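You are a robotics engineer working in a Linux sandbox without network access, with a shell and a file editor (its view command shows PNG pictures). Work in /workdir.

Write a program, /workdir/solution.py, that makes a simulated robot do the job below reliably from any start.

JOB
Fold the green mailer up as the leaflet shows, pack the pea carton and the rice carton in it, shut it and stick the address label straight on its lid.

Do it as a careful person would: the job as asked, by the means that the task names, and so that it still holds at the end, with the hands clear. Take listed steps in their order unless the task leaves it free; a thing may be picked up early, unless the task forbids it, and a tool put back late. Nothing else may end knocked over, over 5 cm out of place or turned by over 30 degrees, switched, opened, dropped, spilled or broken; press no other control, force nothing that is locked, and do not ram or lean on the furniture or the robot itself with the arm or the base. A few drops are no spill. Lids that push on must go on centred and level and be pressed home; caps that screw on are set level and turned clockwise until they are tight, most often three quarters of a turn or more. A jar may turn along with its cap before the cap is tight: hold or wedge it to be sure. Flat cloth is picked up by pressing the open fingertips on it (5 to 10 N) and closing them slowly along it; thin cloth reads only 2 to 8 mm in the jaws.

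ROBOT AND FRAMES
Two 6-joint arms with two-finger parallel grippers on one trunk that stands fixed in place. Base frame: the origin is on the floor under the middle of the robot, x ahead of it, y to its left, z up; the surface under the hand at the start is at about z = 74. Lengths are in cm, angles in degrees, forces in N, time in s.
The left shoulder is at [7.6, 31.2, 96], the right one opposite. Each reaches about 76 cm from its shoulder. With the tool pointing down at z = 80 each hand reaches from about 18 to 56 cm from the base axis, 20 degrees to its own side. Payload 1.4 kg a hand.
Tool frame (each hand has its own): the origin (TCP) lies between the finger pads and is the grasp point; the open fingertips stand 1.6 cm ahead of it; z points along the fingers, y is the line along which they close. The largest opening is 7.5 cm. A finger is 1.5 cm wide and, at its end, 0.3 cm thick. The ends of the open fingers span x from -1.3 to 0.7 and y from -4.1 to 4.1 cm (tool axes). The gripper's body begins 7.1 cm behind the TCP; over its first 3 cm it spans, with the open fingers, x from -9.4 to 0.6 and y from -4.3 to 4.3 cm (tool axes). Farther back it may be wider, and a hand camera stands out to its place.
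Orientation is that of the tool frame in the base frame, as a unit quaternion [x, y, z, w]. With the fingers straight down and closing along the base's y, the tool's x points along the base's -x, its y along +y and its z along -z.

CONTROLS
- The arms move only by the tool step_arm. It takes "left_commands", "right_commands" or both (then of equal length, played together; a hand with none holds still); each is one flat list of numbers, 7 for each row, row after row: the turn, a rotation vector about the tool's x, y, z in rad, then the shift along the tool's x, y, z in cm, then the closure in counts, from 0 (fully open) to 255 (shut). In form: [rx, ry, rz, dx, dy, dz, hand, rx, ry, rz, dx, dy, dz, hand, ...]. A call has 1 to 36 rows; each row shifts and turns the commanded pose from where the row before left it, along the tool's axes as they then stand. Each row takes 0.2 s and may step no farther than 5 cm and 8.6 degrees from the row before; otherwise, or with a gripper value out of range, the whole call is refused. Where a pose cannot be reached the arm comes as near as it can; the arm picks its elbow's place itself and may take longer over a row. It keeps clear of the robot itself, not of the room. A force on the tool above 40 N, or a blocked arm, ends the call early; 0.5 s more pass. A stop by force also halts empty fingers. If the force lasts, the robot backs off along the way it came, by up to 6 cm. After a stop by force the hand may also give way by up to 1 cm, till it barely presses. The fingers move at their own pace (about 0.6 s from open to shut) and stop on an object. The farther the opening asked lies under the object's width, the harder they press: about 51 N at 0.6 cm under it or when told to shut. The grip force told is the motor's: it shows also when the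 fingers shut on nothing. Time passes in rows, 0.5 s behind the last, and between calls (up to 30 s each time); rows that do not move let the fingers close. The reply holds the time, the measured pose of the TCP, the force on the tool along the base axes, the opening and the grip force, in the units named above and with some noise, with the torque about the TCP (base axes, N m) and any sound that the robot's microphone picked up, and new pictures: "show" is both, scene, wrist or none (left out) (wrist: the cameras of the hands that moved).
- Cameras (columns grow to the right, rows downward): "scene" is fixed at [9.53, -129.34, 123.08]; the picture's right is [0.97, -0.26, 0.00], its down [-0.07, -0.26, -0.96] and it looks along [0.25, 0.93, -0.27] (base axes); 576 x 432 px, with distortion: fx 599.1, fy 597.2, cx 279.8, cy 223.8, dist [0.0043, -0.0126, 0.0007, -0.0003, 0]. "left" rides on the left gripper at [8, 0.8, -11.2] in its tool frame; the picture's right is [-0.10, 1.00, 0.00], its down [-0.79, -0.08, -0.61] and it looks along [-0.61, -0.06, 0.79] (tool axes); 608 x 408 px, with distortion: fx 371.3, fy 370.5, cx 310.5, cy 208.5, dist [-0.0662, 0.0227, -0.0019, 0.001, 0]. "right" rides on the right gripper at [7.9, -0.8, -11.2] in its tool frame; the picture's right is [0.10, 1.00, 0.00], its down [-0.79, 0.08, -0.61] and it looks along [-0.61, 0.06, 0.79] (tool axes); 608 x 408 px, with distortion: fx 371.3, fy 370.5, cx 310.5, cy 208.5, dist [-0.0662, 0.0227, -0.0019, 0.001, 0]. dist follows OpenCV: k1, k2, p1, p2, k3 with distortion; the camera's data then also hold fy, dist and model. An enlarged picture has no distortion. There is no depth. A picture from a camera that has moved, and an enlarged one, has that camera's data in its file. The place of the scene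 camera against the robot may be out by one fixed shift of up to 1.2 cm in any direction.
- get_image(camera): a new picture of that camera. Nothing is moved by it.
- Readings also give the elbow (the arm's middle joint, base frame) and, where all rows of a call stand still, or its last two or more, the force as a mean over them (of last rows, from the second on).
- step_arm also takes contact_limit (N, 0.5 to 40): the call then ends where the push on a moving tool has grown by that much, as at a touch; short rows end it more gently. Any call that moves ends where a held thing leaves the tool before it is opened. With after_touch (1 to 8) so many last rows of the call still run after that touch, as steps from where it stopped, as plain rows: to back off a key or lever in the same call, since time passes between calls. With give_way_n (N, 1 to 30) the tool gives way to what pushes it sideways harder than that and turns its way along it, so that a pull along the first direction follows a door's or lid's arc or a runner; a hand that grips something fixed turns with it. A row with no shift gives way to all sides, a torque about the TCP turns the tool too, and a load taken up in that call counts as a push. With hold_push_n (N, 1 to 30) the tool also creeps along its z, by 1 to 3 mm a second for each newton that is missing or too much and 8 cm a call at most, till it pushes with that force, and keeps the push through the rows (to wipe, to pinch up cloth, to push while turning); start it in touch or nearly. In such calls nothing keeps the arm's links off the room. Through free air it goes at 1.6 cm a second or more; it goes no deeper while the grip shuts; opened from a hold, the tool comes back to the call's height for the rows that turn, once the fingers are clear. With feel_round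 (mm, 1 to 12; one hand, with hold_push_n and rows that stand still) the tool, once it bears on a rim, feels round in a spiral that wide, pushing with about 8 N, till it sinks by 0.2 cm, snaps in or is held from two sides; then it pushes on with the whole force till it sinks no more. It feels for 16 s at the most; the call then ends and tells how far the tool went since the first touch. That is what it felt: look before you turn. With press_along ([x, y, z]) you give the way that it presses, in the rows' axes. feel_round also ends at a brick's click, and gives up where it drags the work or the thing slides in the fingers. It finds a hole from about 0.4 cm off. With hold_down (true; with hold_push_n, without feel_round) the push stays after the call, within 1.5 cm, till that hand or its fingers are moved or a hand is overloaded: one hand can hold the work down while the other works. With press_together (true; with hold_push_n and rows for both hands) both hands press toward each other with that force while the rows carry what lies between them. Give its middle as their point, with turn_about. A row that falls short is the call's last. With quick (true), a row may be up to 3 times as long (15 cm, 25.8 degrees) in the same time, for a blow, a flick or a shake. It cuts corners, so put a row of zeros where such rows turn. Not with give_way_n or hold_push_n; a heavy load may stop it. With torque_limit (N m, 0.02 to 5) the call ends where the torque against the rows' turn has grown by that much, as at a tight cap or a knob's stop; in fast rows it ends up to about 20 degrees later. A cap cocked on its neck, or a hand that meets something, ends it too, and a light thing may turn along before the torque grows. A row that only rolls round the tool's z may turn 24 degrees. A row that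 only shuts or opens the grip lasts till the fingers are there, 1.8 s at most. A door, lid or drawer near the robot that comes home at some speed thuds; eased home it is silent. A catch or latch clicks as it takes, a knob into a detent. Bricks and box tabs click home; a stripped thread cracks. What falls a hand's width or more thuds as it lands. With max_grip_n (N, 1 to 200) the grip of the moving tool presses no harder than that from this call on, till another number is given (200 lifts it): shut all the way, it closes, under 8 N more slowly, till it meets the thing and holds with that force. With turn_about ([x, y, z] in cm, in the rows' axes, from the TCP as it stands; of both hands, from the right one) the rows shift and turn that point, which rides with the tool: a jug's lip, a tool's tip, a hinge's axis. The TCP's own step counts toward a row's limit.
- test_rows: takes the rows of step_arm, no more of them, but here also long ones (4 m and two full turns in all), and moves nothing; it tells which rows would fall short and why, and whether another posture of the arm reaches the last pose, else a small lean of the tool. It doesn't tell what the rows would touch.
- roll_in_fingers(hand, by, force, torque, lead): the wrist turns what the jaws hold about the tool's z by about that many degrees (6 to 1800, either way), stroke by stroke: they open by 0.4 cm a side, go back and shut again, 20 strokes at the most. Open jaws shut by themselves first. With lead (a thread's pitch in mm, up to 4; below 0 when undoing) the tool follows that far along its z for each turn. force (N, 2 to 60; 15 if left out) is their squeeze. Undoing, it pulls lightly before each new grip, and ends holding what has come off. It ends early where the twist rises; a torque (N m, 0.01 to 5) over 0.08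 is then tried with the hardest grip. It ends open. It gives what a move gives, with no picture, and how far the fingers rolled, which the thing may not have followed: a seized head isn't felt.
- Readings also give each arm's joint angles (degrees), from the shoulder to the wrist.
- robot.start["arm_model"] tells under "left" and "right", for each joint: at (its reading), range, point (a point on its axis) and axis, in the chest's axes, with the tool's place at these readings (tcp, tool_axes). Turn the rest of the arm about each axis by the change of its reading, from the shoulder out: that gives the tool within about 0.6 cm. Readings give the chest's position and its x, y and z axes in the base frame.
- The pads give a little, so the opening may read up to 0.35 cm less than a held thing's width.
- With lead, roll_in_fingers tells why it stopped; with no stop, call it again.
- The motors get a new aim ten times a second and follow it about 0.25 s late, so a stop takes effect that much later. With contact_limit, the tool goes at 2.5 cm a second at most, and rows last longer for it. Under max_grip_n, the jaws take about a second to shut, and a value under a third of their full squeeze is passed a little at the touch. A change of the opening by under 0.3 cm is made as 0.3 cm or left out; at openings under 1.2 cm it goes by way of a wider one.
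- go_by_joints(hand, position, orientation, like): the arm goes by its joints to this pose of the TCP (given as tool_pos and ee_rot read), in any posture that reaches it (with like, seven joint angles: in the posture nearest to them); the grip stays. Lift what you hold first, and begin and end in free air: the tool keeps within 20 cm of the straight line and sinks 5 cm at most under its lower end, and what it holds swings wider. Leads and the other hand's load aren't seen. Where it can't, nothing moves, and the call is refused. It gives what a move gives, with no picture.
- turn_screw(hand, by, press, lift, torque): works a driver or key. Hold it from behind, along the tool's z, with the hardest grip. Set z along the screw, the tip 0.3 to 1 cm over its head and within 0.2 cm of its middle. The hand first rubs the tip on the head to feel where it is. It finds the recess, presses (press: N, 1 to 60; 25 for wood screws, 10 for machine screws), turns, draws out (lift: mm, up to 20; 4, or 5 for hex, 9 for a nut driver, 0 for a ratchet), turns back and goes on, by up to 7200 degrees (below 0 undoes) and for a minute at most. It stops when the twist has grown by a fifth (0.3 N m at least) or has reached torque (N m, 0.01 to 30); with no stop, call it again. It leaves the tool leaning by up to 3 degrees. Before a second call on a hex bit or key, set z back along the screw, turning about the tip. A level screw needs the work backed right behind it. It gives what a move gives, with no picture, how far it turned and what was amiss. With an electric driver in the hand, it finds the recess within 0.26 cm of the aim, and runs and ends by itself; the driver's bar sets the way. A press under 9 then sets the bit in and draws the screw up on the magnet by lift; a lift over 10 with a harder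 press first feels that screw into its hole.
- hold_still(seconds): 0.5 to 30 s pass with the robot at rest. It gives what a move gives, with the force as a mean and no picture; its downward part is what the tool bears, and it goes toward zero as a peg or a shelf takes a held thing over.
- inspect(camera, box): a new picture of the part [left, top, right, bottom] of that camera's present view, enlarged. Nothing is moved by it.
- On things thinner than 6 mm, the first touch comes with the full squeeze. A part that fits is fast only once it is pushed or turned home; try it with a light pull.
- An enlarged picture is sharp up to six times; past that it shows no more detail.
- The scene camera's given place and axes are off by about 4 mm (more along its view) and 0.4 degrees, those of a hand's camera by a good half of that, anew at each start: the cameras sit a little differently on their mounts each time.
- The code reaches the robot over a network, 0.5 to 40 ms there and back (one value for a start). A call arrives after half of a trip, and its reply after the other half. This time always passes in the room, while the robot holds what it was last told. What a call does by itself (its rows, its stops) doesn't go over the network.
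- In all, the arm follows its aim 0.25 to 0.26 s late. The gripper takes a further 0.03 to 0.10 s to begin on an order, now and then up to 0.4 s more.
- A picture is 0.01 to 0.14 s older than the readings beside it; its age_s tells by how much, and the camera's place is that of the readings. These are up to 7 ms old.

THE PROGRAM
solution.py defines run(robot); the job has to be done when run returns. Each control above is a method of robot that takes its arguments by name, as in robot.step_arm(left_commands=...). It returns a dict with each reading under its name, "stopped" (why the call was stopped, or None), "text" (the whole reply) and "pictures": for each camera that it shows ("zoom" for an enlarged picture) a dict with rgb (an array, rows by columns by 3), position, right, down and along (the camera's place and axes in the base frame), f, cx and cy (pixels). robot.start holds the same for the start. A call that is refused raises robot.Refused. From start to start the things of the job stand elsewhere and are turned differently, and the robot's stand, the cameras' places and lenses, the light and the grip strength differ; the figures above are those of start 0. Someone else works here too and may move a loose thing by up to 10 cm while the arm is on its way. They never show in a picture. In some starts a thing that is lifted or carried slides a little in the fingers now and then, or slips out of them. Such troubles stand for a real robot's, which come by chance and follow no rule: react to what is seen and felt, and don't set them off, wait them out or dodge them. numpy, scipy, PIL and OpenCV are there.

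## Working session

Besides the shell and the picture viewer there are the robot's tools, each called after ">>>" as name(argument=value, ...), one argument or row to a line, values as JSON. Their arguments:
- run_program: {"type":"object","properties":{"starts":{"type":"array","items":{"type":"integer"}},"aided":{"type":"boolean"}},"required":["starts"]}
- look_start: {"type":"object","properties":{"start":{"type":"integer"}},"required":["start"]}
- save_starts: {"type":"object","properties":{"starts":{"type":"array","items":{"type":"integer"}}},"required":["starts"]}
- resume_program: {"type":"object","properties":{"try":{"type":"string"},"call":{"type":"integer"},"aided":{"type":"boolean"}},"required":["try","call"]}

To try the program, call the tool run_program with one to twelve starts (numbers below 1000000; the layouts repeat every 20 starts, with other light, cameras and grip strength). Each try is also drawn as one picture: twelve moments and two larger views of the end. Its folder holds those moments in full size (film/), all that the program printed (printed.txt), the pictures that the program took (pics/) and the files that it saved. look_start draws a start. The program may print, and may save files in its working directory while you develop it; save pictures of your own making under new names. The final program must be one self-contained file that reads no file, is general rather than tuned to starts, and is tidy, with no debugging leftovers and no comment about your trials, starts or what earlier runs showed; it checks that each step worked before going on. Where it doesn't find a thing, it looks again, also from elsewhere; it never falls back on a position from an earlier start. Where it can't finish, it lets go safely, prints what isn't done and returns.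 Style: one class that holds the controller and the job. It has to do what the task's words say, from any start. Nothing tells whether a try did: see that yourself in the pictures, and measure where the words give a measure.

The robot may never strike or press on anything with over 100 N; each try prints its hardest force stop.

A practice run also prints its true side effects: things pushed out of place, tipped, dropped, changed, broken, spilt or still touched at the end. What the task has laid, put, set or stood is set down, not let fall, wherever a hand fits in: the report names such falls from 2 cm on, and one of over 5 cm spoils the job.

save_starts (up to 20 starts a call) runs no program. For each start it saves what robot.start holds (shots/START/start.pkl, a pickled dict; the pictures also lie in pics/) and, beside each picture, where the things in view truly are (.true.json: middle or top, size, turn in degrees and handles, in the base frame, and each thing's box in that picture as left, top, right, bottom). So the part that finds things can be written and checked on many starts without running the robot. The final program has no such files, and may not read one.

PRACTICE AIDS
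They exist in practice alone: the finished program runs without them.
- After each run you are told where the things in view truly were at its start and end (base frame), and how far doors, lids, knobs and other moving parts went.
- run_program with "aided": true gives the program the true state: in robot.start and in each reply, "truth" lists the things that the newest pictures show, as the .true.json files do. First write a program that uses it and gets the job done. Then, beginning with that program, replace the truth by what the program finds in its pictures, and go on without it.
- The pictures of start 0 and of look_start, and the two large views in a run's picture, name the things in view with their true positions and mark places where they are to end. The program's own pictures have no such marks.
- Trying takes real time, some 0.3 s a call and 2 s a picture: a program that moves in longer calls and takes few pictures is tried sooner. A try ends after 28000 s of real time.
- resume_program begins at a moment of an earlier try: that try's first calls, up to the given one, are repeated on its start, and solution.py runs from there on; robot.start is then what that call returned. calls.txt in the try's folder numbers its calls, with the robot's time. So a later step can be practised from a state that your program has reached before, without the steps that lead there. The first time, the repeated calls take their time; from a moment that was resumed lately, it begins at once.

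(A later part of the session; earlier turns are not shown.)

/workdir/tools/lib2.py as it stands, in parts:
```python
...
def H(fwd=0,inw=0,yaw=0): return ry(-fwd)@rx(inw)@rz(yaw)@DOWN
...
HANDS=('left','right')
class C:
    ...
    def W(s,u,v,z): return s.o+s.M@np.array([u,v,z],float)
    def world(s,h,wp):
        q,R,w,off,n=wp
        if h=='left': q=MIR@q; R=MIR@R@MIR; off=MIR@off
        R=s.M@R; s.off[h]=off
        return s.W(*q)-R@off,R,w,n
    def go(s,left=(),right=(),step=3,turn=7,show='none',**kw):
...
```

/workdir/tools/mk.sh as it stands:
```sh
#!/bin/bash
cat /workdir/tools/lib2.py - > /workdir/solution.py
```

>>> run_program(
  starts=[9,3,19,6],
  aided=true,
)

```text
start 9: the program ran to its end; ended at 7 s after 12 calls; force stops 0; side effects: none; picture: runs/022_start9/film.png
truly, at the start (base frame, cm): green mailer middle [36.7, -9.1, 74.1], turned -88.0 degrees; pea carton middle [38.0, 37.3, 76.3], turned 162.0 degrees; green mailer inside top [37.1, -9.1, 74.3], turned -88.0 degrees; rice carton middle [34.1, 27.0, 76.3], turned 155.0 degrees; address label middle [34.0, -52.8, 82.4], turned -65.0 degrees; green mailer left inner wall middle [36.0, 9.8, 74.1], turned to 0.0 degrees (shut 90.0, open 0.0); green mailer left wall top middle [36.1, 6.9, 74.1], turned to 0.0 degrees (shut 90.0, open 0.0); green mailer left front ear middle [27.6, 3.3, 74.1], turned to -0.0 degrees (shut 90.0, open 0.0); green mailer left outer wall middle [36.2, 3.9, 74.1], turned to 0.0 degrees (shut 90.0, open 0.0); green mailer front wall middle [27.9, -9.4, 74.1], turned to 0.0 degrees (shut 90.0, open 0.0); green mailer right front ear middle [28.4, -22.1, 74.1], turned to -0.0 degrees (shut 90.0, open 0.0); green mailer left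 back ear middle [44.9, 3.9, 74.1], turned to 0.0 degrees (shut 90.0, open 0.0); green mailer right outer wall middle [37.1, -22.1, 74.1], turned to 0.0 degrees (shut 90.0, open 0.0); green mailer right wall top middle [37.2, -25.1, 74.1], turned to 0.0 degrees (shut 90.0, open 0.0); parcel goods board middle [36.1, 32.2, 75.9], turned 159.0 degrees; green mailer right inner wall middle [37.3, -28.0, 74.1], turned to 0.0 degrees (shut 90.0, open 0.0)
truly, at the end (base frame, cm): green mailer middle [36.7, -9.1, 74.1], turned -88.0 degrees; pea carton middle [38.0, 37.3, 76.3], turned 162.0 degrees; green mailer inside top [37.1, -9.1, 74.3], turned -88.0 degrees; rice carton middle [34.1, 27.0, 76.3], turned 155.0 degrees; address label middle [34.0, -52.8, 82.4], turned -65.0 degrees; green mailer front wall middle [27.9, -9.4, 74.1], turned to 0.0 degrees (shut 90.0, open 0.0); green mailer right front ear middle [28.4, -22.1, 74.1], turned to -0.0 degrees (shut 90.0, open 0.0); green mailer left outer wall middle [36.2, 3.9, 74.1], turned to 0.0 degrees (shut 90.0, open 0.0); green mailer left front ear middle [27.6, 3.3, 74.1], turned to -0.0 degrees (shut 90.0, open 0.0); green mailer left wall top middle [36.1, 6.9, 74.1], turned to 0.0 degrees (shut 90.0, open 0.0); green mailer right outer wall middle [37.1, -22.1, 74.1], turned to 0.0 degrees (shut 90.0, open 0.0); green mailer left back ear middle [44.9, 3.9, 74.1], turned to 0.0 degrees (shut 90.0, open 0.0); green mailer left inner wall middle [36.0, 9.8, 74.1], turned to 0.0 degrees (shut 90.0, open 0.0); green mailer right wall top middle [37.2, -25.1, 74.1], turned to 0.0 degrees (shut 90.0, open 0.0); green mailer back wall middle [45.5, -8.8, 74.1], turned to -0.0 degrees (shut 90.0, open 0.0); green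 mailer right inner wall middle [37.3, -28.0, 74.1], turned to 0.0 degrees (shut 90.0, open 0.0)
truly, parts that move: green mailer left inner wall turns from 90 (shut) to 0 (open) degrees: 0 at the start, 0 to 0 on the way, 0 at the end; green mailer left wall top turns from 90 (shut) to 0 (open) degrees: 0 at the start, 0 to 0 on the way, 0 at the end; green mailer left front ear turns from 90 (shut) to 0 (open) degrees: -0 at the start, -0 to -0 on the way, -0 at the end; green mailer left outer wall turns from 90 (shut) to 0 (open) degrees: 0 at the start, 0 to 0 on the way, 0 at the end; green mailer front wall turns from 90 (shut) to 0 (open) degrees: 0 at the start, 0 to 0 on the way, 0 at the end; green mailer right front ear turns from 90 (shut) to 0 (open) degrees: -0 at the start, -0 to -0 on the way, -0 at the end; green mailer left back ear turns from 90 (shut) to 0 (open) degrees: 0 at the start, 0 to 0 on the way, 0 at the end; green mailer right outer wall turns from 90 (shut) to 0 (open) degrees: 0 at the start, 0 to 0 on the way, 0 at the end
pose [36.7 -9.1 74. ] 2.0
   !! ['left hand out of reach, approached as far as the arm can: row 10 (row 10: the arm would meet the other arm; short by 1.7 cm and 4.0 degrees)', 'right hand out of reach, approached as far as the arm can: row 10 (row 10: the arm would meet the other arm; short by 0.5 cm and 4.0 degrees)']
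STOP None
   !! ['left hand out of reach, approached as far as the arm can: row 1 (row 1: the arm would meet the other arm; short by 1.4 cm and 1.0 degrees)']
STOP None
land L[-1.7 -6.4 17.1] F[-1 -1  0] w0.00 R[-11.6  -3.8  16.1] F[2 1 0] w2.99
   !! ['right hand out of reach, approached as far as the arm can: row 1 (row 1: the arm would meet the other arm; short by 0.4 cm and 1.0 degrees)']
STOP None
push L[-1.7 -6.4 17.1] F[-1 -1  0] w0.00 R[-11.   -3.7  14.8] F[-1 -1  2] w2.99
[5] push  | 36.7 -9.1 2.0 
   !! ['right hand out of reach, approached as far as the arm can: row 1 (row 1: the arm would meet the other arm; short by 2.6 cm and 5.0 degrees)']
STOP None
 L[-1.7 -6.4 17.1] F[-1 -2  1] w0.00 R[-10.9  -3.7  14.7] F[0 0 2] w2.99
[7] lift  | 36.7 -9.1 2.0 
   !! ['right hand out of reach, approached as far as the arm can: row 1 (row 1: the arm would meet the other arm; short by 2.9 cm and 6.0 degrees)']
STOP None
 L[-1.7 -6.4 17. ] F[-1 -1  0] w0.00 R[-10.9  -3.7  14.7] F[0 0 2] w2.99
[9] lift  | 36.7 -9.1 2.0 
   !! ['right hand out of reach, approached as far as the arm can: row 1 (row 1: the arm would meet the other arm; short by 2.8 cm and 7.0 degrees)']
STOP None
 L[-1.7 -6.4 17. ] F[-1 -2  1] w0.00 R[-10.9  -3.8  14.7] F[1 0 2] w2.99
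[11] lift  | 36.7 -9.1 2.0 
[12] side  | 36.7 -9.1 2.0

start 3: the program ran to its end; ended at 7 s after 12 calls; force stops 0; side effects: none; picture: runs/022_start3/film.png
truly, at the start (base frame, cm): green mailer middle [42.6, -6.7, 74.1], turned -88.0 degrees; pea carton middle [46.2, 39.7, 76.3], turned -172.0 degrees; green mailer inside top [43.0, -6.6, 74.3], turned -88.0 degrees; rice carton middle [47.1, 28.8, 76.3], turned -179.0 degrees; address label middle [44.4, -45.5, 82.4], turned -83.0 degrees; green mailer right front ear middle [34.4, -19.7, 74.1], turned to -0.0 degrees (shut 90.0, open 0.0); green mailer right outer wall middle [43.1, -19.7, 74.1], turned to 0.0 degrees (shut 90.0, open 0.0); green mailer right wall top middle [43.2, -22.6, 74.1], turned to 0.0 degrees (shut 90.0, open 0.0); green mailer right inner wall middle [43.3, -25.6, 74.1], turned to 0.0 degrees (shut 90.0, open 0.0); green mailer front wall middle [33.8, -7.0, 74.1], turned to 0.0 degrees (shut 90.0, open 0.0); green mailer left front ear middle [33.4, 5.7, 74.1], turned to -0.0 degrees (shut 90.0, open 0.0); green mailer right back ear middle [51.7, -19.0, 74.1], turned to 0.0 degrees (shut 90.0, open 0.0); green mailer left inner wall middle [41.8, 12.2, 74.1], turned to 0.0 degrees (shut 90.0, open 0.0); green mailer left wall top middle [41.9, 9.3, 74.1], turned to 0.0 degrees (shut 90.0, open 0.0); green mailer left outer wall middle [42.1, 6.3, 74.1], turned to 0.0 degrees (shut 90.0, open 0.0); green mailer back wall middle [51.4, -6.3, 74.1], turned to -0.0 degrees (shut 90.0, open 0.0)
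truly, at the end (base frame, cm): green mailer middle [42.6, -6.7, 74.1], turned -88.0 degrees; pea carton middle [46.2, 39.7, 76.3], turned -172.0 degrees; green mailer inside top [43.0, -6.6, 74.3], turned -88.0 degrees; rice carton middle [47.1, 28.8, 76.3], turned -179.0 degrees; address label middle [44.4, -45.5, 82.4], turned -83.0 degrees; green mailer front wall middle [33.8, -7.0, 74.1], turned to 0.0 degrees (shut 90.0, open 0.0); green mailer right front ear middle [34.4, -19.7, 74.1], turned to -0.0 degrees (shut 90.0, open 0.0); green mailer left outer wall middle [42.1, 6.3, 74.1], turned to 0.0 degrees (shut 90.0, open 0.0); green mailer left front ear middle [33.4, 5.7, 74.1], turned to -0.0 degrees (shut 90.0, open 0.0); green mailer left wall top middle [41.9, 9.3, 74.1], turned to 0.0 degrees (shut 90.0, open 0.0); green mailer right outer wall middle [43.1, -19.7, 74.1], turned to 0.0 degrees (shut 90.0, open 0.0); green mailer back wall middle [51.4, -6.3, 74.1], turned to -0.0 degrees (shut 90.0, open 0.0); green mailer left back ear middle [50.7, 6.4, 74.1], turned to 0.0 degrees (shut 90.0, open 0.0); green mailer left inner wall middle [41.8, 12.2, 74.1], turned to 0.0 degrees (shut 90.0, open 0.0); green mailer right wall top middle [43.2, -22.6, 74.1], turned to 0.0 degrees (shut 90.0, open 0.0); green mailer right inner wall middle [43.3, -25.6, 74.1], turned to 0.0 degrees (shut 90.0, open 0.0)
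truly, parts that move: green mailer right front ear turns from 90 (shut) to 0 (open) degrees: -0 at the start, -0 to -0 on the way, -0 at the end; green mailer right outer wall turns from 90 (shut) to 0 (open) degrees: 0 at the start, 0 to 0 on the way, 0 at the end; green mailer right wall top turns from 90 (shut) to 0 (open) degrees: 0 at the start, 0 to 0 on the way, 0 at the end; green mailer right inner wall turns from 90 (shut) to 0 (open) degrees: 0 at the start, 0 to 0 on the way, 0 at the end; green mailer front wall turns from 90 (shut) to 0 (open) degrees: 0 at the start, 0 to 0 on the way, 0 at the end; green mailer left front ear turns from 90 (shut) to 0 (open) degrees: -0 at the start, -0 to -0 on the way, -0 at the end; green mailer right back ear turns from 90 (shut) to 0 (open) degrees: 0 at the start, 0 to 0 on the way, 0 at the end; green mailer left inner wall turns from 90 (shut) to 0 (open) degrees: 0 at the start, 0 to 0 on the way, 0 at the end
pose [42.6 -6.7 74. ] 2.0
   !! ['left hand out of reach, approached as far as the arm can: row 10 (row 10: the arm would meet the other arm; short by 1.0 cm and 2.0 degrees)']
STOP None
   !! ['left hand out of reach, approached as far as the arm can: row 4 (row 4: the arm would meet the other arm; short by 1.2 cm and 1.0 degrees)']
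STOP None
land L[-2.9 -4.4 12.4] F[0 0 2] w0.00 R[-12.2  -4.8  10.9] F[ 0 -1  2] w2.99
   !! ['right hand out of reach, approached as far as the arm can: row 1 (row 1: the arm would meet the other arm; short by 0.9 cm and 1.0 degrees)']
STOP None
push L[-3.  -4.4 12.4] F[1 0 1] w0.00 R[-12.   -4.9  10.2] F[1 0 2] w2.99
[5] push  | 42.6 -6.7 2.0 
   !! ['right hand out of reach, approached as far as the arm can: row 1 (row 1: the arm would meet the other arm; short by 2.3 cm and 4.0 degrees)']
STOP None
 L[-3.  -4.4 12.4] F[0 0 2] w0.00 R[-12.   -4.9  10.2] F[1 0 2] w2.99
[7] lift  | 42.6 -6.7 2.0 
   !! ['right hand out of reach, approached as far as the arm can: row 1 (row 1: the arm would meet the other arm; short by 2.3 cm and 4.0 degrees)']
STOP None
 L[-3.  -4.4 12.3] F[0 1 2] w0.00 R[-12.   -4.9  10.2] F[-1  0  2] w2.99
[9] lift  | 42.6 -6.7 2.0 
   !! ['right hand out of reach, approached as far as the arm can: row 1 (row 1: the arm would meet the other arm; short by 2.2 cm and 5.0 degrees)']
STOP None
 L[-3.  -4.4 12.3] F[-1  0  1] w0.00 R[-12.   -4.9  10.2] F[0 0 1] w2.99
[11] lift  | 42.6 -6.7 2.0 
[12] side  | 42.6 -6.7 2.0

start 19: the program ran to its end; ended at 9 s after 12 calls; force stops 1, the hardest at 40 N; side effects: none; picture: runs/022_start19/film.png
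truly, at the start (base frame, cm): green mailer middle [38.3, 8.2, 74.1], turned -87.0 degrees; pea carton middle [39.3, 53.1, 76.3], turned -167.0 degrees; green mailer inside top [38.7, 8.2, 74.3], turned -87.0 degrees; rice carton middle [41.1, 42.3, 76.3], turned -174.0 degrees; address label middle [36.8, -31.3, 82.4], turned -93.0 degrees; green mailer right front ear middle [30.4, -5.0, 74.1], turned to -0.0 degrees (shut 90.0, open 0.0); green mailer front wall middle [29.5, 7.7, 74.1], turned to 0.0 degrees (shut 90.0, open 0.0); green mailer right outer wall middle [39.1, -4.8, 74.1], turned to 0.0 degrees (shut 90.0, open 0.0); green mailer right wall top middle [39.2, -7.8, 74.1], turned to 0.0 degrees (shut 90.0, open 0.0); green mailer right inner wall middle [39.4, -10.7, 74.1], turned to 0.0 degrees (shut 90.0, open 0.0); green mailer left front ear middle [28.9, 20.3, 74.1], turned to -0.0 degrees (shut 90.0, open 0.0); green mailer left wall top middle [37.4, 24.1, 74.1], turned to 0.0 degrees (shut 90.0, open 0.0); green mailer left inner wall middle [37.2, 27.1, 74.1], turned to 0.0 degrees (shut 90.0, open 0.0); green mailer left outer wall middle [37.5, 21.2, 74.1], turned to 0.0 degrees (shut 90.0, open 0.0); green mailer right back ear middle [47.7, -4.0, 74.1], turned to 0.0 degrees (shut 90.0, open 0.0); green mailer left back ear middle [46.2, 21.4, 74.1], turned to 0.0 degrees (shut 90.0, open 0.0)
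truly, at the end (base frame, cm): green mailer middle [38.5, 8.2, 74.2], turned -87.0 degrees; pea carton middle [39.3, 53.1, 76.3], turned -167.0 degrees; green mailer inside top [38.9, 8.2, 74.3], turned -87.0 degrees; rice carton middle [41.1, 42.3, 76.3], turned -174.0 degrees; address label middle [36.8, -31.3, 82.4], turned -93.0 degrees; green mailer front wall middle [29.7, 7.7, 74.2], turned to 0.1 degrees (shut 90.0, open 0.0); green mailer right front ear middle [30.5, -5.0, 74.2], turned to 0.0 degrees (shut 90.0, open 0.0); green mailer back wall middle [47.3, 8.7, 74.2], turned to 0.0 degrees (shut 90.0, open 0.0); green mailer left outer wall middle [37.8, 21.1, 74.2], turned to 0.2 degrees (shut 90.0, open 0.0); green mailer left front ear middle [29.1, 20.4, 74.2], turned to 0.0 degrees (shut 90.0, open 0.0); green mailer right outer wall middle [39.2, -4.8, 74.2], turned to 0.0 degrees (shut 90.0, open 0.0); green mailer left wall top middle [37.6, 24.1, 74.2], turned to -0.0 degrees (shut 90.0, open 0.0); green mailer left back ear middle [46.4, 21.3, 74.2], turned to 0.0 degrees (shut 90.0, open 0.0); green mailer right wall top middle [39.4, -7.8, 74.2], turned to -0.0 degrees (shut 90.0, open 0.0); green mailer left inner wall middle [37.4, 27.1, 74.2], turned to -0.0 degrees (shut 90.0, open 0.0); green mailer right back ear middle [47.9, -4.0, 74.2], turned to 0.0 degrees (shut 90.0, open 0.0)
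truly, parts that move: green mailer right front ear turns from 90 (shut) to 0 (open) degrees: -0 at the start, -0 to -0 on the way, 0 at the end; green mailer front wall turns from 90 (shut) to 0 (open) degrees: 0 at the start, 0 to 0.1 on the way, 0.1 at the end; green mailer right outer wall turns from 90 (shut) to 0 (open) degrees: 0 at the start, 0 to 0 on the way, 0 at the end; green mailer right wall top turns from 90 (shut) to 0 (open) degrees: 0 at the start, 0 to 0 on the way, -0 at the end; green mailer right inner wall turns from 90 (shut) to 0 (open) degrees: 0 at the start, 0 to 0 on the way, 0 at the end; green mailer left front ear turns from 90 (shut) to 0 (open) degrees: -0 at the start, -0 to -0 on the way, 0 at the end; green mailer left wall top turns from 90 (shut) to 0 (open) degrees: 0 at the start, 0 to 0 on the way, -0 at the end; green mailer left inner wall turns from 90 (shut) to 0 (open) degrees: 0 at the start, 0 to 0 on the way, -0 at the end
pose [38.3  8.2 74. ] 3.0
   !! ['left hand out of reach, approached as far as the arm can: row 10 (row 10: the arm would meet the other arm; short by 1.0 cm and 2.0 degrees)', 'right hand out of reach, approached as far as the arm can: row 10 (row 10: the arm would meet the other arm; short by 0.3 cm and 3.0 degrees)']
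STOP None
STOP stopped in row 12 (left hand): the force on the tool passed its limit at 40 N (the readings are from after the stop); the commanded pose is now the measured one
land L[-1.9 -1.1  0.7] F[1 0 1] w0.00 R[-13.1  -3.8   0.7] F[ 0  0 -1] w3.05
   !! ['right hand out of reach, approached as far as the arm can: row 4 (row 4: the arm would meet the other arm; short by 0.8 cm and 0.0 degrees)']
STOP None
push L[-1.7 -1.   0.7] F[1 0 0] w0.00 R[-10.3  -3.5   1. ] F[-1 -3  1] w3.05
[5] push  | 38.5 8.2 3.0 
   !! ['right hand out of reach, approached as far as the arm can: row 1 (row 1: the arm would meet the other arm; short by 1.3 cm and 1.0 degrees)']
STOP None
 L[-1.7 -1.   0.7] F[1 0 1] w0.00 R[-10.3  -3.5   1. ] F[-3 -3  1] w3.05
[7] lift  | 38.5 8.2 3.0 
   !! ['right hand out of reach, approached as far as the arm can: row 1 (row 1: the arm would meet the other arm; short by 1.5 cm and 3.0 degrees)']
STOP None
 L[-1.7 -1.   0.7] F[0 0 1] w0.00 R[-10.3  -3.5   1. ] F[-2 -3  1] w3.05
[9] lift  | 38.5 8.2 3.0 
   !! ['right hand out of reach, approached as far as the arm can: row 1 (row 1: the arm would meet the other arm; short by 1.6 cm and 4.0 degrees)']
STOP None
 L[-1.7 -1.   0.7] F[1 1 0] w0.00 R[-10.3  -3.5   1. ] F[-3 -3  1] w3.05
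[11] lift  | 38.5 8.2 3.0 
[12] side  | 38.5 8.2 3.0

start 6: the program ran to its end; ended at 9 s after 12 calls; force stops 0; side effects: none; picture: runs/022_start6/film.png
truly, at the start (base frame, cm): green mailer middle [38.0, 4.1, 74.1], turned -94.0 degrees; pea carton middle [44.1, 50.2, 76.3], turned -154.0 degrees; green mailer inside top [38.4, 4.1, 74.3], turned -94.0 degrees; rice carton middle [48.4, 40.1, 76.3], turned -161.0 degrees; address label middle [34.8, -32.7, 82.4], turned -98.0 degrees; green mailer right front ear middle [28.4, -7.9, 74.1], turned to -0.0 degrees (shut 90.0, open 0.0); green mailer front wall middle [29.2, 4.8, 74.1], turned to 0.0 degrees (shut 90.0, open 0.0); green mailer right outer wall middle [37.0, -8.9, 74.1], turned to 0.0 degrees (shut 90.0, open 0.0); green mailer right wall top middle [36.8, -11.8, 74.1], turned to 0.0 degrees (shut 90.0, open 0.0); green mailer right inner wall middle [36.5, -14.8, 74.1], turned to 0.0 degrees (shut 90.0, open 0.0); green mailer right back ear middle [45.7, -9.2, 74.1], turned to 0.0 degrees (shut 90.0, open 0.0); green mailer left front ear middle [30.3, 17.4, 74.1], turned to -0.0 degrees (shut 90.0, open 0.0); green mailer back wall middle [46.8, 3.4, 74.1], turned to -0.0 degrees (shut 90.0, open 0.0); parcel goods board middle [46.3, 45.1, 75.9], turned -157.0 degrees; green mailer left outer wall middle [39.0, 17.1, 74.1], turned to 0.0 degrees (shut 90.0, open 0.0); green mailer left wall top middle [39.2, 20.0, 74.1], turned to 0.0 degrees (shut 90.0, open 0.0)
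truly, at the end (base frame, cm): green mailer middle [38.0, 4.1, 74.1], turned -94.0 degrees; pea carton middle [44.1, 50.2, 76.3], turned -154.0 degrees; green mailer inside top [38.4, 4.1, 74.3], turned -94.0 degrees; rice carton middle [48.4, 40.1, 76.3], turned -161.0 degrees; address label middle [34.8, -32.7, 82.4], turned -98.0 degrees; green mailer front wall middle [29.2, 4.8, 74.1], turned to 0.0 degrees (shut 90.0, open 0.0); green mailer right front ear middle [28.4, -7.9, 74.1], turned to -0.0 degrees (shut 90.0, open 0.0); green mailer left outer wall middle [39.0, 17.1, 74.1], turned to 0.0 degrees (shut 90.0, open 0.0); green mailer left front ear middle [30.3, 17.4, 74.1], turned to -0.0 degrees (shut 90.0, open 0.0); green mailer left wall top middle [39.2, 20.0, 74.1], turned to 0.0 degrees (shut 90.0, open 0.0); green mailer right outer wall middle [37.0, -8.9, 74.1], turned to 0.0 degrees (shut 90.0, open 0.0); green mailer left inner wall middle [39.4, 23.0, 74.1], turned to 0.0 degrees (shut 90.0, open 0.0); green mailer left back ear middle [47.6, 16.1, 74.1], turned to 0.0 degrees (shut 90.0, open 0.0); green mailer back wall middle [46.8, 3.4, 74.1], turned to -0.0 degrees (shut 90.0, open 0.0); green mailer right wall top middle [36.8, -11.8, 74.1], turned to 0.0 degrees (shut 90.0, open 0.0); green mailer right back ear middle [45.7, -9.2, 74.1], turned to 0.0 degrees (shut 90.0, open 0.0)
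truly, parts that move: green mailer right front ear turns from 90 (shut) to 0 (open) degrees: -0 at the start, -0 to -0 on the way, -0 at the end; green mailer front wall turns from 90 (shut) to 0 (open) degrees: 0 at the start, 0 to 0 on the way, 0 at the end; green mailer right outer wall turns from 90 (shut) to 0 (open) degrees: 0 at the start, 0 to 0 on the way, 0 at the end; green mailer right wall top turns from 90 (shut) to 0 (open) degrees: 0 at the start, 0 to 0 on the way, 0 at the end; green mailer right inner wall turns from 90 (shut) to 0 (open) degrees: 0 at the start, 0 to 0 on the way, 0 at the end; green mailer right back ear turns from 90 (shut) to 0 (open) degrees: 0 at the start, 0 to 0 on the way, 0 at the end; green mailer left front ear turns from 90 (shut) to 0 (open) degrees: -0 at the start, -0 to -0 on the way, -0 at the end; green mailer back wall turns from 90 (shut) to 0 (open) degrees: -0 at the start, -0 to -0 on the way, -0 at the end
pose [38.   4.1 74. ] -4.0
   !! ['left hand out of reach, approached as far as the arm can: row 16 (row 16: the arm would meet the other arm; short by 2.8 cm and 3.0 degrees)']
STOP None
   !! ['left hand out of reach, approached as far as the arm can: row 1 (row 1: the arm would meet the other arm; short by 1.0 cm and 0.0 degrees)']
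STOP None
land L[-3.  -5.6 15.7] F[ 1 -1  2] w0.00 R[-12.7  -4.4  14.1] F[1 0 2] w3.00
   !! ['right hand out of reach, approached as far as the arm can: row 2 (row 2: the arm would meet the other arm; short by 1.2 cm and 1.0 degrees)']
STOP None
push L[-3.  -5.6 15.7] F[0 0 2] w0.00 R[-11.8  -4.1  11.9] F[1 0 2] w3.00
[5] push  | 38.0 4.1 -4.0 
   !! ['right hand out of reach, approached as far as the arm can: row 1 (row 1: the arm would meet the other arm; short by 2.7 cm and 2.0 degrees)']
STOP None
 L[-3.  -5.6 15.7] F[0 0 1] w0.00 R[-11.8  -4.1  11.9] F[0 0 2] w3.00
[7] lift  | 38.0 4.1 -4.0 
   !! ['right hand out of reach, approached as far as the arm can: row 1 (row 1: the arm would meet the other arm; short by 2.5 cm and 2.0 degrees)']
STOP None
 L[-3.  -5.6 15.7] F[0 0 1] w0.00 R[-11.8  -4.2  11.9] F[1 1 2] w3.00
[9] lift  | 38.0 4.1 -4.0 
   !! ['right hand out of reach, approached as far as the arm can: row 1 (row 1: the arm would meet the other arm; short by 2.3 cm and 3.0 degrees)']
STOP None
 L[-3.  -5.6 15.7] F[0 0 1] w0.00 R[-11.8  -4.2  11.9] F[-1  0  1] w3.00
[11] lift  | 38.0 4.1 -4.0 
[12] side  | 38.0 4.1 -4.0
```

```bash
cd /workdir; ls -ld --time-style=full-iso runs/02[2-5]*
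```

```text
drwxr-xr-x 4 agent agent 4096 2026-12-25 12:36:05.478659463 +0000 runs/022_start19
drwxr-xr-x 4 agent agent 4096 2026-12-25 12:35:56.014659117 +0000 runs/022_start3
drwxr-xr-x 4 agent agent 4096 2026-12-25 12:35:59.614659249 +0000 runs/022_start6
drwxr-xr-x 4 agent agent 4096 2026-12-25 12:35:57.114659157 +0000 runs/022_start9
```

```bash
cd /workdir; cat > /tmp/fit.py <<'EOF'
import sys,glob,pickle,numpy as np
sys.path.insert(0,'tools'); from kin import *
np.set_printoptions(precision=2,suppress=True,linewidth=170)
D=[]
for f in sorted(glob.glob('runs/*/log.pkl')):
    log,st=pickle.load(open(f,'rb'))
    if 'arm_model' not in st or 'chest position' not in st: continue
    for h in ('left','right'):
        a=Arm(st,h)
        for cmd,r in log:
            q=np.radians(np.array(r[h+'_joint angles'])[a.k])
            p,R,P,A=a.fk(q)
            qc,e,_=a.ik(cmd[h][0],cmd[h][1],q)
            pm=np.array(r[h+'_tool_pos']); Rm=Rot.from_quat(r[h+'_ee_rot']).as_matrix()
            qm,_,_=a.ik(pm,Rm,q)
            J=np.vstack([np.cross(A,p-P).T/100,A.T])
            tau=J.T@np.r_[r[h+'_wrist_force'],r[h+'_ft_torque']]
            D.append(np.r_[qm-qc,tau,np.linalg.norm(r[h+'_wrist_force'])])
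D=np.array(D); print(len(D))
for j in range(6):
    x=D[:,j]; y=D[:,6+j]
    k,b=np.polyfit(x,y,1); print(j,'k',round(k,1),'b',round(b,2),'res',np.std(y-k*x-b).round(3),'range deg',np.degrees(x).min().round(1),np.degrees(x).max().round(1), 'free',np.degrees(x[D[:,12]<4]).std().round(2),np.degrees(x[D[:,12]<4]).mean().round(2))
st=pickle.load(open('shots/0/start.pkl','rb')); a=Arm(st,'right')
for i in range(6): print(a.R0.T@(a.pt[i]-a.tcp),a.R0.T@a.ax[i],a.pt[i])
print(np.degrees(a.q0),np.degrees(a.rng).T)
EOF
python3 /tmp/fit.py; python3 -c "
import pickle
log,st=pickle.load(open('/workdir/runs/019_start9/log.pkl','rb'))
import numpy as np
from scipy.spatial.transform import Rotation as Rot
for cmd,r in log:
    R=Rot.from_quat(r['right_ee_rot']).as_matrix(); print(np.round(np.degrees(np.arctan2(R[1,2],-R[2,2]))),np.round(np.degrees(np.arctan2(cmd['right'][1][1,2],-cmd['right'][1][2,2]))),r['right_wrist_force'])
print(r['text'])
"
```

```text
118
0 k 8.9 b -0.23 res 0.696 range deg -5.4 0.6 free 1.81 -0.86
1 k 28.8 b -1.37 res 2.523 range deg -8.0 0.9 free 2.66 -1.63
2 k 8.7 b -0.95 res 1.177 range deg -1.4 14.0 free 4.58 2.28
3 k 4.0 b -0.0 res 0.519 range deg -5.5 3.7 free 1.21 -0.21
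4 k 11.2 b -0.07 res 0.175 range deg -0.8 8.0 free 0.64 0.37
5 k 2.4 b -0.01 res 0.155 range deg -5.9 0.5 free 1.94 -1.01
[ 24.88 -18.01   4.93] [ 0.01  0.   -1.  ] [  5.98 -30.01  91.9 ]
[ 23.21 -16.96   0.82] [0.52 0.85 0.01] [  7.69 -28.97  95.99]
[ 17.18 -13.05 -24.58] [0.52 0.85 0.01] [ 13.99 -25.11 121.33]
[ -4.37   0.05 -24.03] [0.52 0.85 0.01] [ 35.51 -11.97 120.58]
[ -7.77   2.06 -16.63] [ 0.85 -0.52 -0.  ] [ 38.83  -9.94 113.15]
[ -4.4   0.  -13.1] [-0.  0.  1.] [ 35.42 -11.99 109.65]
[31.43 16.26 89.22 74.98 89.56 31.33] [[-148.  -88.    2.  -88.    2. -118.]
 [ 173.  118.  175.   88.  178.  118.]]
-0.0 0.0 [-4.2, 1.3, -0.3]
-0.0 0.0 [-2.9, 0.3, 0.5]
5.0 12.0 [2.8, -9.3, 3.5]
-2.0 5.0 [1.0, -7.7, -1.5]
-10.0 -2.0 [0.7, -7.9, 0.3]
-16.0 -9.0 [1.8, -5.1, 2.5]
-22.0 -16.0 [-3.3, -6.8, 4.9]
-29.0 -23.0 [-0.8, -4.5, 5.9]
-36.0 -30.0 [-1.6, -3.9, 7.1]
-36.0 -30.0 [-0.6, -3.3, 9.3]
-30.0 -30.0 [5.4, 1.1, -2.5]
clock: 19.9
left_tool_pos: [35.71, -4.01, 75.65]
left_ee_rot: [0.391, 0.886, -0.118, 0.217]
left_wrist_force: [-3.6, 4.8, 18.0]
left_ft_torque: [-0.02, 0.07, 0.01]
left_width: 0.0
left_grasp_force: 43.9
left_joint angles: [48.0, 40.4, 0.0, 106.4, 4.6, 88.0, 0.9]
left_elbow: [18.8, 15.81, 116.1]
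right_tool_pos: [37.33, -30.82, 81.35]
right_ee_rot: [-0.016, 0.966, -0.258, -0.001]
right_wrist_force: [5.4, 1.1, -2.5]
right_ft_torque: [0.03, 0.04, -0.03]
right_width: 2.99
right_grasp_force: 0.2
right_joint angles: [12.0, 34.1, 0.0, 105.6, 46.8, 119.2, 11.9]
right_elbow: [22.4, -26.49, 117.91]
right joints allow a turn about the tool's z of: [110.0, -130.0]
chest position: [-0.02, 0.02, 96.0]
chest axes: [[1.0, 0.0, 0.0003], [0.0, 1.0, -0.0002], [-0.0003, 0.0002, 1.0]]
```

```bash
cd /workdir; tools/mk.sh <<'EOF'
def run(robot):
    c=C(robot); rng=np.random.default_rng(1); out=dict(start={k:v for k,v in robot.start.items() if k!='pictures'},T=dict(c.T),rows=[],press=[],views=[],side=[])
    strip=lambda r:{k:v for k,v in r.items() if k not in('pictures','truth')}
    def row(a,b): return list(Rot.from_matrix(a[1].T@b[1]).as_rotvec())+list(a[1].T@(b[0]-a[0]))+[255]
    c.go([P((0,-25,14),H())],[P((0,-25,14),H())])
    for i in range(110):
        cmds={}; ps={}; zz=rng.uniform(3,12)
        for h in HANDS:
            R=H(rng.uniform(-5,35),rng.uniform(-10,35),rng.choice([0,45,90])+rng.uniform(-15,15)); u=rng.uniform(-6,6); z=zz+rng.uniform(-2,6)
            way=[c.world(h,P((u,-14+0.6*k,z),R))[:2] for k in range(33)]
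            ps[h]=way; cmds[h+'_commands']=[float(x) for a,b in zip([c.cmd[h]]+way,way) for x in row(a,b)]
        try: r=robot.test_rows(**cmds); out['rows'].append((ps,r['text']))
        except robot.Refused as e: print(e); break
        if i<2: print(r['text'],list(r))
    for h in HANDS:
        o=HANDS[h=='left']
        c.go(**{o:[P((-3,-30,16),H())]})
        for q,R in (((-3,-6,14),H(15,0,0)),((-2,-16,12),H(10,10,90)),((-8,-4,8),H(12,0,90)),((2,-14,18),H(25,20,40)),((-4,-18,6),H(0,12,0)),((0,-8,10),H(30,30,20)),((-5,-10,12),H(-10,-15,45))):
            c.go(**{h:[P(q,R),P(q,R,n=2)]}); r=robot.get_image(camera=h); out['views'].append((h,dict(c.cmd),strip(r),r['pictures'][h]))
    c.go(left=[P((-3,-30,16),H())],right=[P((0,-16,16),H(0,0,0))])
    for yaw in (0,90):
        c.go(right=[P((0,-16,16),H(0,0,yaw))])
        for q,sz in (((3,-16,30),40),((-10,-18,40),60)):
            p=c.W(*q); s=c.scene; d=p-s['position']; z=d@s['along']; u=s['f']*(d@s['right'])/z+s['cx']; v=s['f']*(d@s['down'])/z+s['cy']; w=s['f']*sz/z/2
            u=np.clip(u,w,576-w); v=np.clip(v,.75*w,432-.75*w)
            r=robot.inspect(camera='scene',box=[int(u-w),int(v-.75*w),int(u+w),int(v+.75*w)]); out['side'].append((strip(r),r['pictures']['zoom']))
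    for q,R in (((0,-8),H(10,10,0)),((-4,-4),H(12,0,90)),((2,0),H(10,30,50))):
        c.go(right=[P((*q,6),R),P((*q,1.5),R)])
        for d in ((0,0,1),(0,0,-1),(0,0,-2),(0,0,-3),(2,0,-2.5),(-2,0,-3),(0,2,-2.5),(0,-2,-3),(0,0,-1),(0,0,2)):
            ok=c.go(right=[P(np.array((*q,0))+d,R,n=5),P(np.array((*q,0))+d,R,n=2)])
            if ok: out['press'].append((dict(c.cmd),strip(c.r)))
    c.go(right=[P((0,-16,16),H())])
    pickle.dump(out,open('cal.pkl','wb'))
EOF
```

```text
(no output)
```

>>> run_program(
  starts=[9,3],
  aided=true,
)

```text
start 9: the program ran to its end; ended at 122 s after 183 calls; force stops 0; side effects: none; picture: runs/023_start9/film.png
truly, at the start (base frame, cm): green mailer middle [36.7, -9.1, 74.1], turned -88.0 degrees; pea carton middle [38.0, 37.3, 76.3], turned 162.0 degrees; green mailer inside top [37.1, -9.1, 74.3], turned -88.0 degrees; rice carton middle [34.1, 27.0, 76.3], turned 155.0 degrees; address label middle [34.0, -52.8, 82.4], turned -65.0 degrees; green mailer left inner wall middle [36.0, 9.8, 74.1], turned to 0.0 degrees (shut 90.0, open 0.0); green mailer left wall top middle [36.1, 6.9, 74.1], turned to 0.0 degrees (shut 90.0, open 0.0); green mailer left front ear middle [27.6, 3.3, 74.1], turned to -0.0 degrees (shut 90.0, open 0.0); green mailer left outer wall middle [36.2, 3.9, 74.1], turned to 0.0 degrees (shut 90.0, open 0.0); green mailer front wall middle [27.9, -9.4, 74.1], turned to 0.0 degrees (shut 90.0, open 0.0); green mailer right front ear middle [28.4, -22.1, 74.1], turned to -0.0 degrees (shut 90.0, open 0.0); green mailer left back ear middle [44.9, 3.9, 74.1], turned to 0.0 degrees (shut 90.0, open 0.0); green mailer right outer wall middle [37.1, -22.1, 74.1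], turned to 0.0 degrees (shut 90.0, open 0.0); green mailer right wall top middle [37.2, -25.1, 74.1], turned to 0.0 degrees (shut 90.0, open 0.0); parcel goods board middle [36.1, 32.2, 75.9], turned 159.0 degrees; green mailer right inner wall middle [37.3, -28.0, 74.1], turned to 0.0 degrees (shut 90.0, open 0.0)
truly, at the end (base frame, cm): green mailer middle [37.8, -7.9, 74.2], turned -88.0 degrees; pea carton middle [38.0, 37.3, 76.3], turned 162.0 degrees; green mailer inside top [38.2, -7.9, 74.3], turned -88.0 degrees; rice carton middle [34.1, 27.0, 76.3], turned 155.0 degrees; address label middle [34.0, -52.8, 82.4], turned -65.0 degrees; green mailer right wall top middle [38.3, -23.9, 74.2], turned to -0.0 degrees (shut 90.0, open 0.0); green mailer right inner wall middle [38.4, -26.8, 74.2], turned to -0.0 degrees (shut 90.0, open 0.0); green mailer right outer wall middle [38.2, -20.9, 74.2], turned to 0.0 degrees (shut 90.0, open 0.0); green mailer right front ear middle [29.5, -20.9, 74.2], turned to 0.0 degrees (shut 90.0, open 0.0); green mailer left inner wall middle [37.1, 11.0, 74.2], turned to -0.0 degrees (shut 90.0, open 0.0); parcel goods board middle [36.1, 32.2, 75.9], turned 159.0 degrees; green mailer right back ear middle [46.9, -20.3, 74.2], turned to 0.0 degrees (shut 90.0, open 0.0); green mailer left wall top middle [37.2, 8.0, 74.2], turned to -0.0 degrees (shut 90.0, open 0.0); green mailer left outer wall middle [37.3, 5.1, 74.2], turned to 0.0 degrees (shut 90.0, open 0.0); green mailer left front ear middle [28.6, 4.5, 74.2], turned to 0.0 degrees (shut 90.0, open 0.0); green mailer front wall middle [29.0, -8.2, 74.2], turned to 0.1 degrees (shut 90.0, open 0.0)
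truly, parts that move: green mailer left inner wall turns from 90 (shut) to 0 (open) degrees: 0 at the start, 0 to 0 on the way, -0 at the end; green mailer left wall top turns from 90 (shut) to 0 (open) degrees: 0 at the start, 0 to 0 on the way, -0 at the end; green mailer left front ear turns from 90 (shut) to 0 (open) degrees: -0 at the start, -0 to -0 on the way, 0 at the end; green mailer left outer wall turns from 90 (shut) to 0 (open) degrees: 0 at the start, 0 to 0 on the way, 0 at the end; green mailer front wall turns from 90 (shut) to 0 (open) degrees: 0 at the start, 0 to 0.1 on the way, 0.1 at the end; green mailer right front ear turns from 90 (shut) to 0 (open) degrees: -0 at the start, -0 to -0 on the way, 0 at the end; green mailer left back ear turns from 90 (shut) to 0 (open) degrees: 0 at the start, 0 to 0.1 on the way, 0.1 at the end; green mailer right outer wall turns from 90 (shut) to 0 (open) degrees: 0 at the start, 0 to 0.1 on the way, 0 at the end
left hand would fall short: row 32, 33 (row 32: the arm can't take that pose from this posture; short by 0.7 cm and 0.0 degrees; no clear posture reaches the last pose from here; it does with the tool turned by [2.0, -15.0, 0.0] degrees about the base axes) ['stopped', 'text', 'left hand would fall short', 'truth', 'pictures']
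right hand would fall short: row 18 (row 18: the arm would meet the other arm; short by 0.5 cm and 0.0 degrees; another posture of the arm reaches the last pose) ['stopped', 'text', 'right hand would fall short', 'truth', 'pictures']
   !! ['left hand out of reach, approached as far as the arm can: row 9 (row 9: joint 4 at its end (1 is at the shoulder); short by 0.3 cm and 4.0 degrees)']
STOP None

start 3: the program ran to its end; ended at 123 s after 183 calls; force stops 0; side effects: none; picture: runs/023_start3/film.png
truly, at the start (base frame, cm): green mailer middle [42.6, -6.7, 74.1], turned -88.0 degrees; pea carton middle [46.2, 39.7, 76.3], turned -172.0 degrees; green mailer inside top [43.0, -6.6, 74.3], turned -88.0 degrees; rice carton middle [47.1, 28.8, 76.3], turned -179.0 degrees; address label middle [44.4, -45.5, 82.4], turned -83.0 degrees; green mailer right front ear middle [34.4, -19.7, 74.1], turned to -0.0 degrees (shut 90.0, open 0.0); green mailer right outer wall middle [43.1, -19.7, 74.1], turned to 0.0 degrees (shut 90.0, open 0.0); green mailer right wall top middle [43.2, -22.6, 74.1], turned to 0.0 degrees (shut 90.0, open 0.0); green mailer right inner wall middle [43.3, -25.6, 74.1], turned to 0.0 degrees (shut 90.0, open 0.0); green mailer front wall middle [33.8, -7.0, 74.1], turned to 0.0 degrees (shut 90.0, open 0.0); green mailer left front ear middle [33.4, 5.7, 74.1], turned to -0.0 degrees (shut 90.0, open 0.0); green mailer right back ear middle [51.7, -19.0, 74.1], turned to 0.0 degrees (shut 90.0, open 0.0); green mailer left inner wall middle [41.8, 12.2, 74.1], turned to 0.0 degrees (shut 90.0, open 0.0); green mailer left wall top middle [41.9, 9.3, 74.1], turned to 0.0 degrees (shut 90.0, open 0.0); green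 mailer left outer wall middle [42.1, 6.3, 74.1], turned to 0.0 degrees (shut 90.0, open 0.0); green mailer back wall middle [51.4, -6.3, 74.1], turned to -0.0 degrees (shut 90.0, open 0.0)
truly, at the end (base frame, cm): green mailer middle [44.2, -5.9, 74.1], turned -88.0 degrees; pea carton middle [46.2, 39.7, 76.3], turned -172.0 degrees; green mailer inside top [44.6, -5.8, 74.3], turned -88.0 degrees; rice carton middle [47.1, 28.8, 76.3], turned -179.0 degrees; address label middle [44.4, -45.5, 82.4], turned -83.0 degrees; green mailer right wall top middle [44.8, -21.8, 74.2], turned to -0.0 degrees (shut 90.0, open 0.0); green mailer right inner wall middle [44.9, -24.8, 74.2], turned to -0.0 degrees (shut 90.0, open 0.0); green mailer right outer wall middle [44.7, -18.8, 74.2], turned to 0.0 degrees (shut 90.0, open 0.0); green mailer right front ear middle [36.0, -18.9, 74.2], turned to 0.0 degrees (shut 90.0, open 0.0); green mailer left inner wall middle [43.4, 13.0, 74.2], turned to -0.0 degrees (shut 90.0, open 0.0); parcel goods board middle [46.7, 34.2, 75.9], turned -175.0 degrees; green mailer right back ear middle [53.4, -18.2, 74.2], turned to 0.0 degrees (shut 90.0, open 0.0); green mailer left wall top middle [43.5, 10.1, 74.2], turned to -0.0 degrees (shut 90.0, open 0.0); green mailer left outer wall middle [43.7, 7.1, 74.2], turned to 0.0 degrees (shut 90.0, open 0.0); green mailer left front ear middle [35.0, 6.5, 74.2], turned to 0.0 degrees (shut 90.0, open 0.0); green mailer front wall middle [35.4, -6.2, 74.2], turned to 0.1 degrees (shut 90.0, open 0.0)
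truly, parts that move: green mailer right front ear turns from 90 (shut) to 0 (open) degrees: -0 at the start, -0 to -0 on the way, 0 at the end; green mailer right outer wall turns from 90 (shut) to 0 (open) degrees: 0 at the start, 0 to 0 on the way, 0 at the end; green mailer right wall top turns from 90 (shut) to 0 (open) degrees: 0 at the start, 0 to 0 on the way, -0 at the end; green mailer right inner wall turns from 90 (shut) to 0 (open) degrees: 0 at the start, 0 to 0 on the way, -0 at the end; green mailer front wall turns from 90 (shut) to 0 (open) degrees: 0 at the start, 0 to 0.1 on the way, 0.1 at the end; green mailer left front ear turns from 90 (shut) to 0 (open) degrees: -0 at the start, -0 to -0 on the way, 0 at the end; green mailer right back ear turns from 90 (shut) to 0 (open) degrees: 0 at the start, 0 to 0 on the way, 0 at the end; green mailer left inner wall turns from 90 (shut) to 0 (open) degrees: 0 at the start, 0 to 0 on the way, -0 at the end
left hand would fall short: row 32, 33 (row 32: the arm can't take that pose from this posture; short by 0.6 cm and 0.0 degrees; no clear posture reaches the last pose from here; it does with the tool turned by [2.0, -15.0, 0.0] degrees about the base axes) ['stopped', 'text', 'left hand would fall short', 'truth', 'pictures']
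right hand would fall short: row 18 (row 18: the arm would meet the other arm; short by 0.6 cm and 0.0 degrees; another posture of the arm reaches the last pose) ['stopped', 'text', 'right hand would fall short', 'truth', 'pictures']
   !! ['left hand out of reach, approached as far as the arm can: row 9 (row 9: joint 4 at its end (1 is at the shoulder); short by 0.4 cm and 7.0 degrees)']
STOP None
```

```bash
cd /workdir; cat > /tmp/fit.py <<'EOF'
import sys,glob,pickle,numpy as np,cv2
sys.path.insert(0,'tools'); from kin import *
np.set_printoptions(precision=2,suppress=True,linewidth=170)
for f in ('runs/023_start9/cal.pkl','runs/023_start3/cal.pkl'):
    o=pickle.load(open(f,'rb')); st=o['start']; D=[]
    for h,cmd,r in [('right',c,r) for c,r in o['press']]+[(h,c,r) for h,c,r,_ in o['views']]:
        a=Arm(st,h)
        q=np.radians(np.array(r[h+'_joint angles'])[a.k])
        p,R,P,A=a.fk(q)
        qc,e,_=a.ik(cmd[h][0],cmd[h][1],q)
        J=np.vstack([np.cross(A,p-P).T/100,A.T])
        tau=J.T@np.r_[r[h+'_wrist_force'],r[h+'_ft_torque']]
        D.append(np.r_[q-qc,tau,np.array(r[h+'_tool_pos'])-cmd[h][0],r[h+'_wrist_force']])
    D=np.array(D)
    for j in range(6):
        x=D[:,j]; y=D[:,6+j]
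        k,b=np.polyfit(x,y,1); print(j,'k',round(k,1),'b',round(b,2),'res',np.std(y-k*x-b).round(3),'range deg',np.degrees(x).min().round(1),np.degrees(x).max().round(1))
    if '9' in f[-9:]: print(np.c_[np.degrees(D[:,:6]),D[:,12:]].round(1))
o=pickle.load(open('runs/023_start9/cal.pkl','rb')); a=Arm(o['start'],'right'); ims=[]
for r,c in o['side']:
    q=np.radians(np.array(r['right_joint angles'])[a.k]); p,R,P,A=a.fk(q); im=(255*(c['rgb']/255)**0.7).astype('u1').copy()
    pr=lambda X:(int(c['f']*((X-c['position'])@c['right'])/((X-c['position'])@c['along'])+c['cx']),int(c['f']*((X-c['position'])@c['down'])/((X-c['position'])@c['along'])+c['cy']))
    for i in range(6): cv2.circle(im,pr(P[i]),4,(255,0,0),-1); cv2.line(im,pr(P[i]),pr(P[i]+5*A[i]),(255,0,0))
    cv2.circle(im,pr(p),4,(0,255,0),-1); cv2.line(im,pr(p),pr(p+[5,0,0]),(0,255,0)); ims.append(cv2.resize(im,(768,576)))
cv2.imwrite('/tmp/a.png',np.vstack([np.hstack(ims[:2]),np.hstack(ims[2:])])[...,::-1])
import re
print(sum('other arm' in t for _,t in o['rows']))
EOF
python3 /tmp/fit.py
```

```text
Traceback (most recent call last):
  File "/tmp/fit.py", line 8, in <module>
    q=np.radians(np.array(r[h+'_joint angles'])[a.k])
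                          ~^^^^^^^^^^^^^^^^^^^
KeyError: 'left_joint angles'
```

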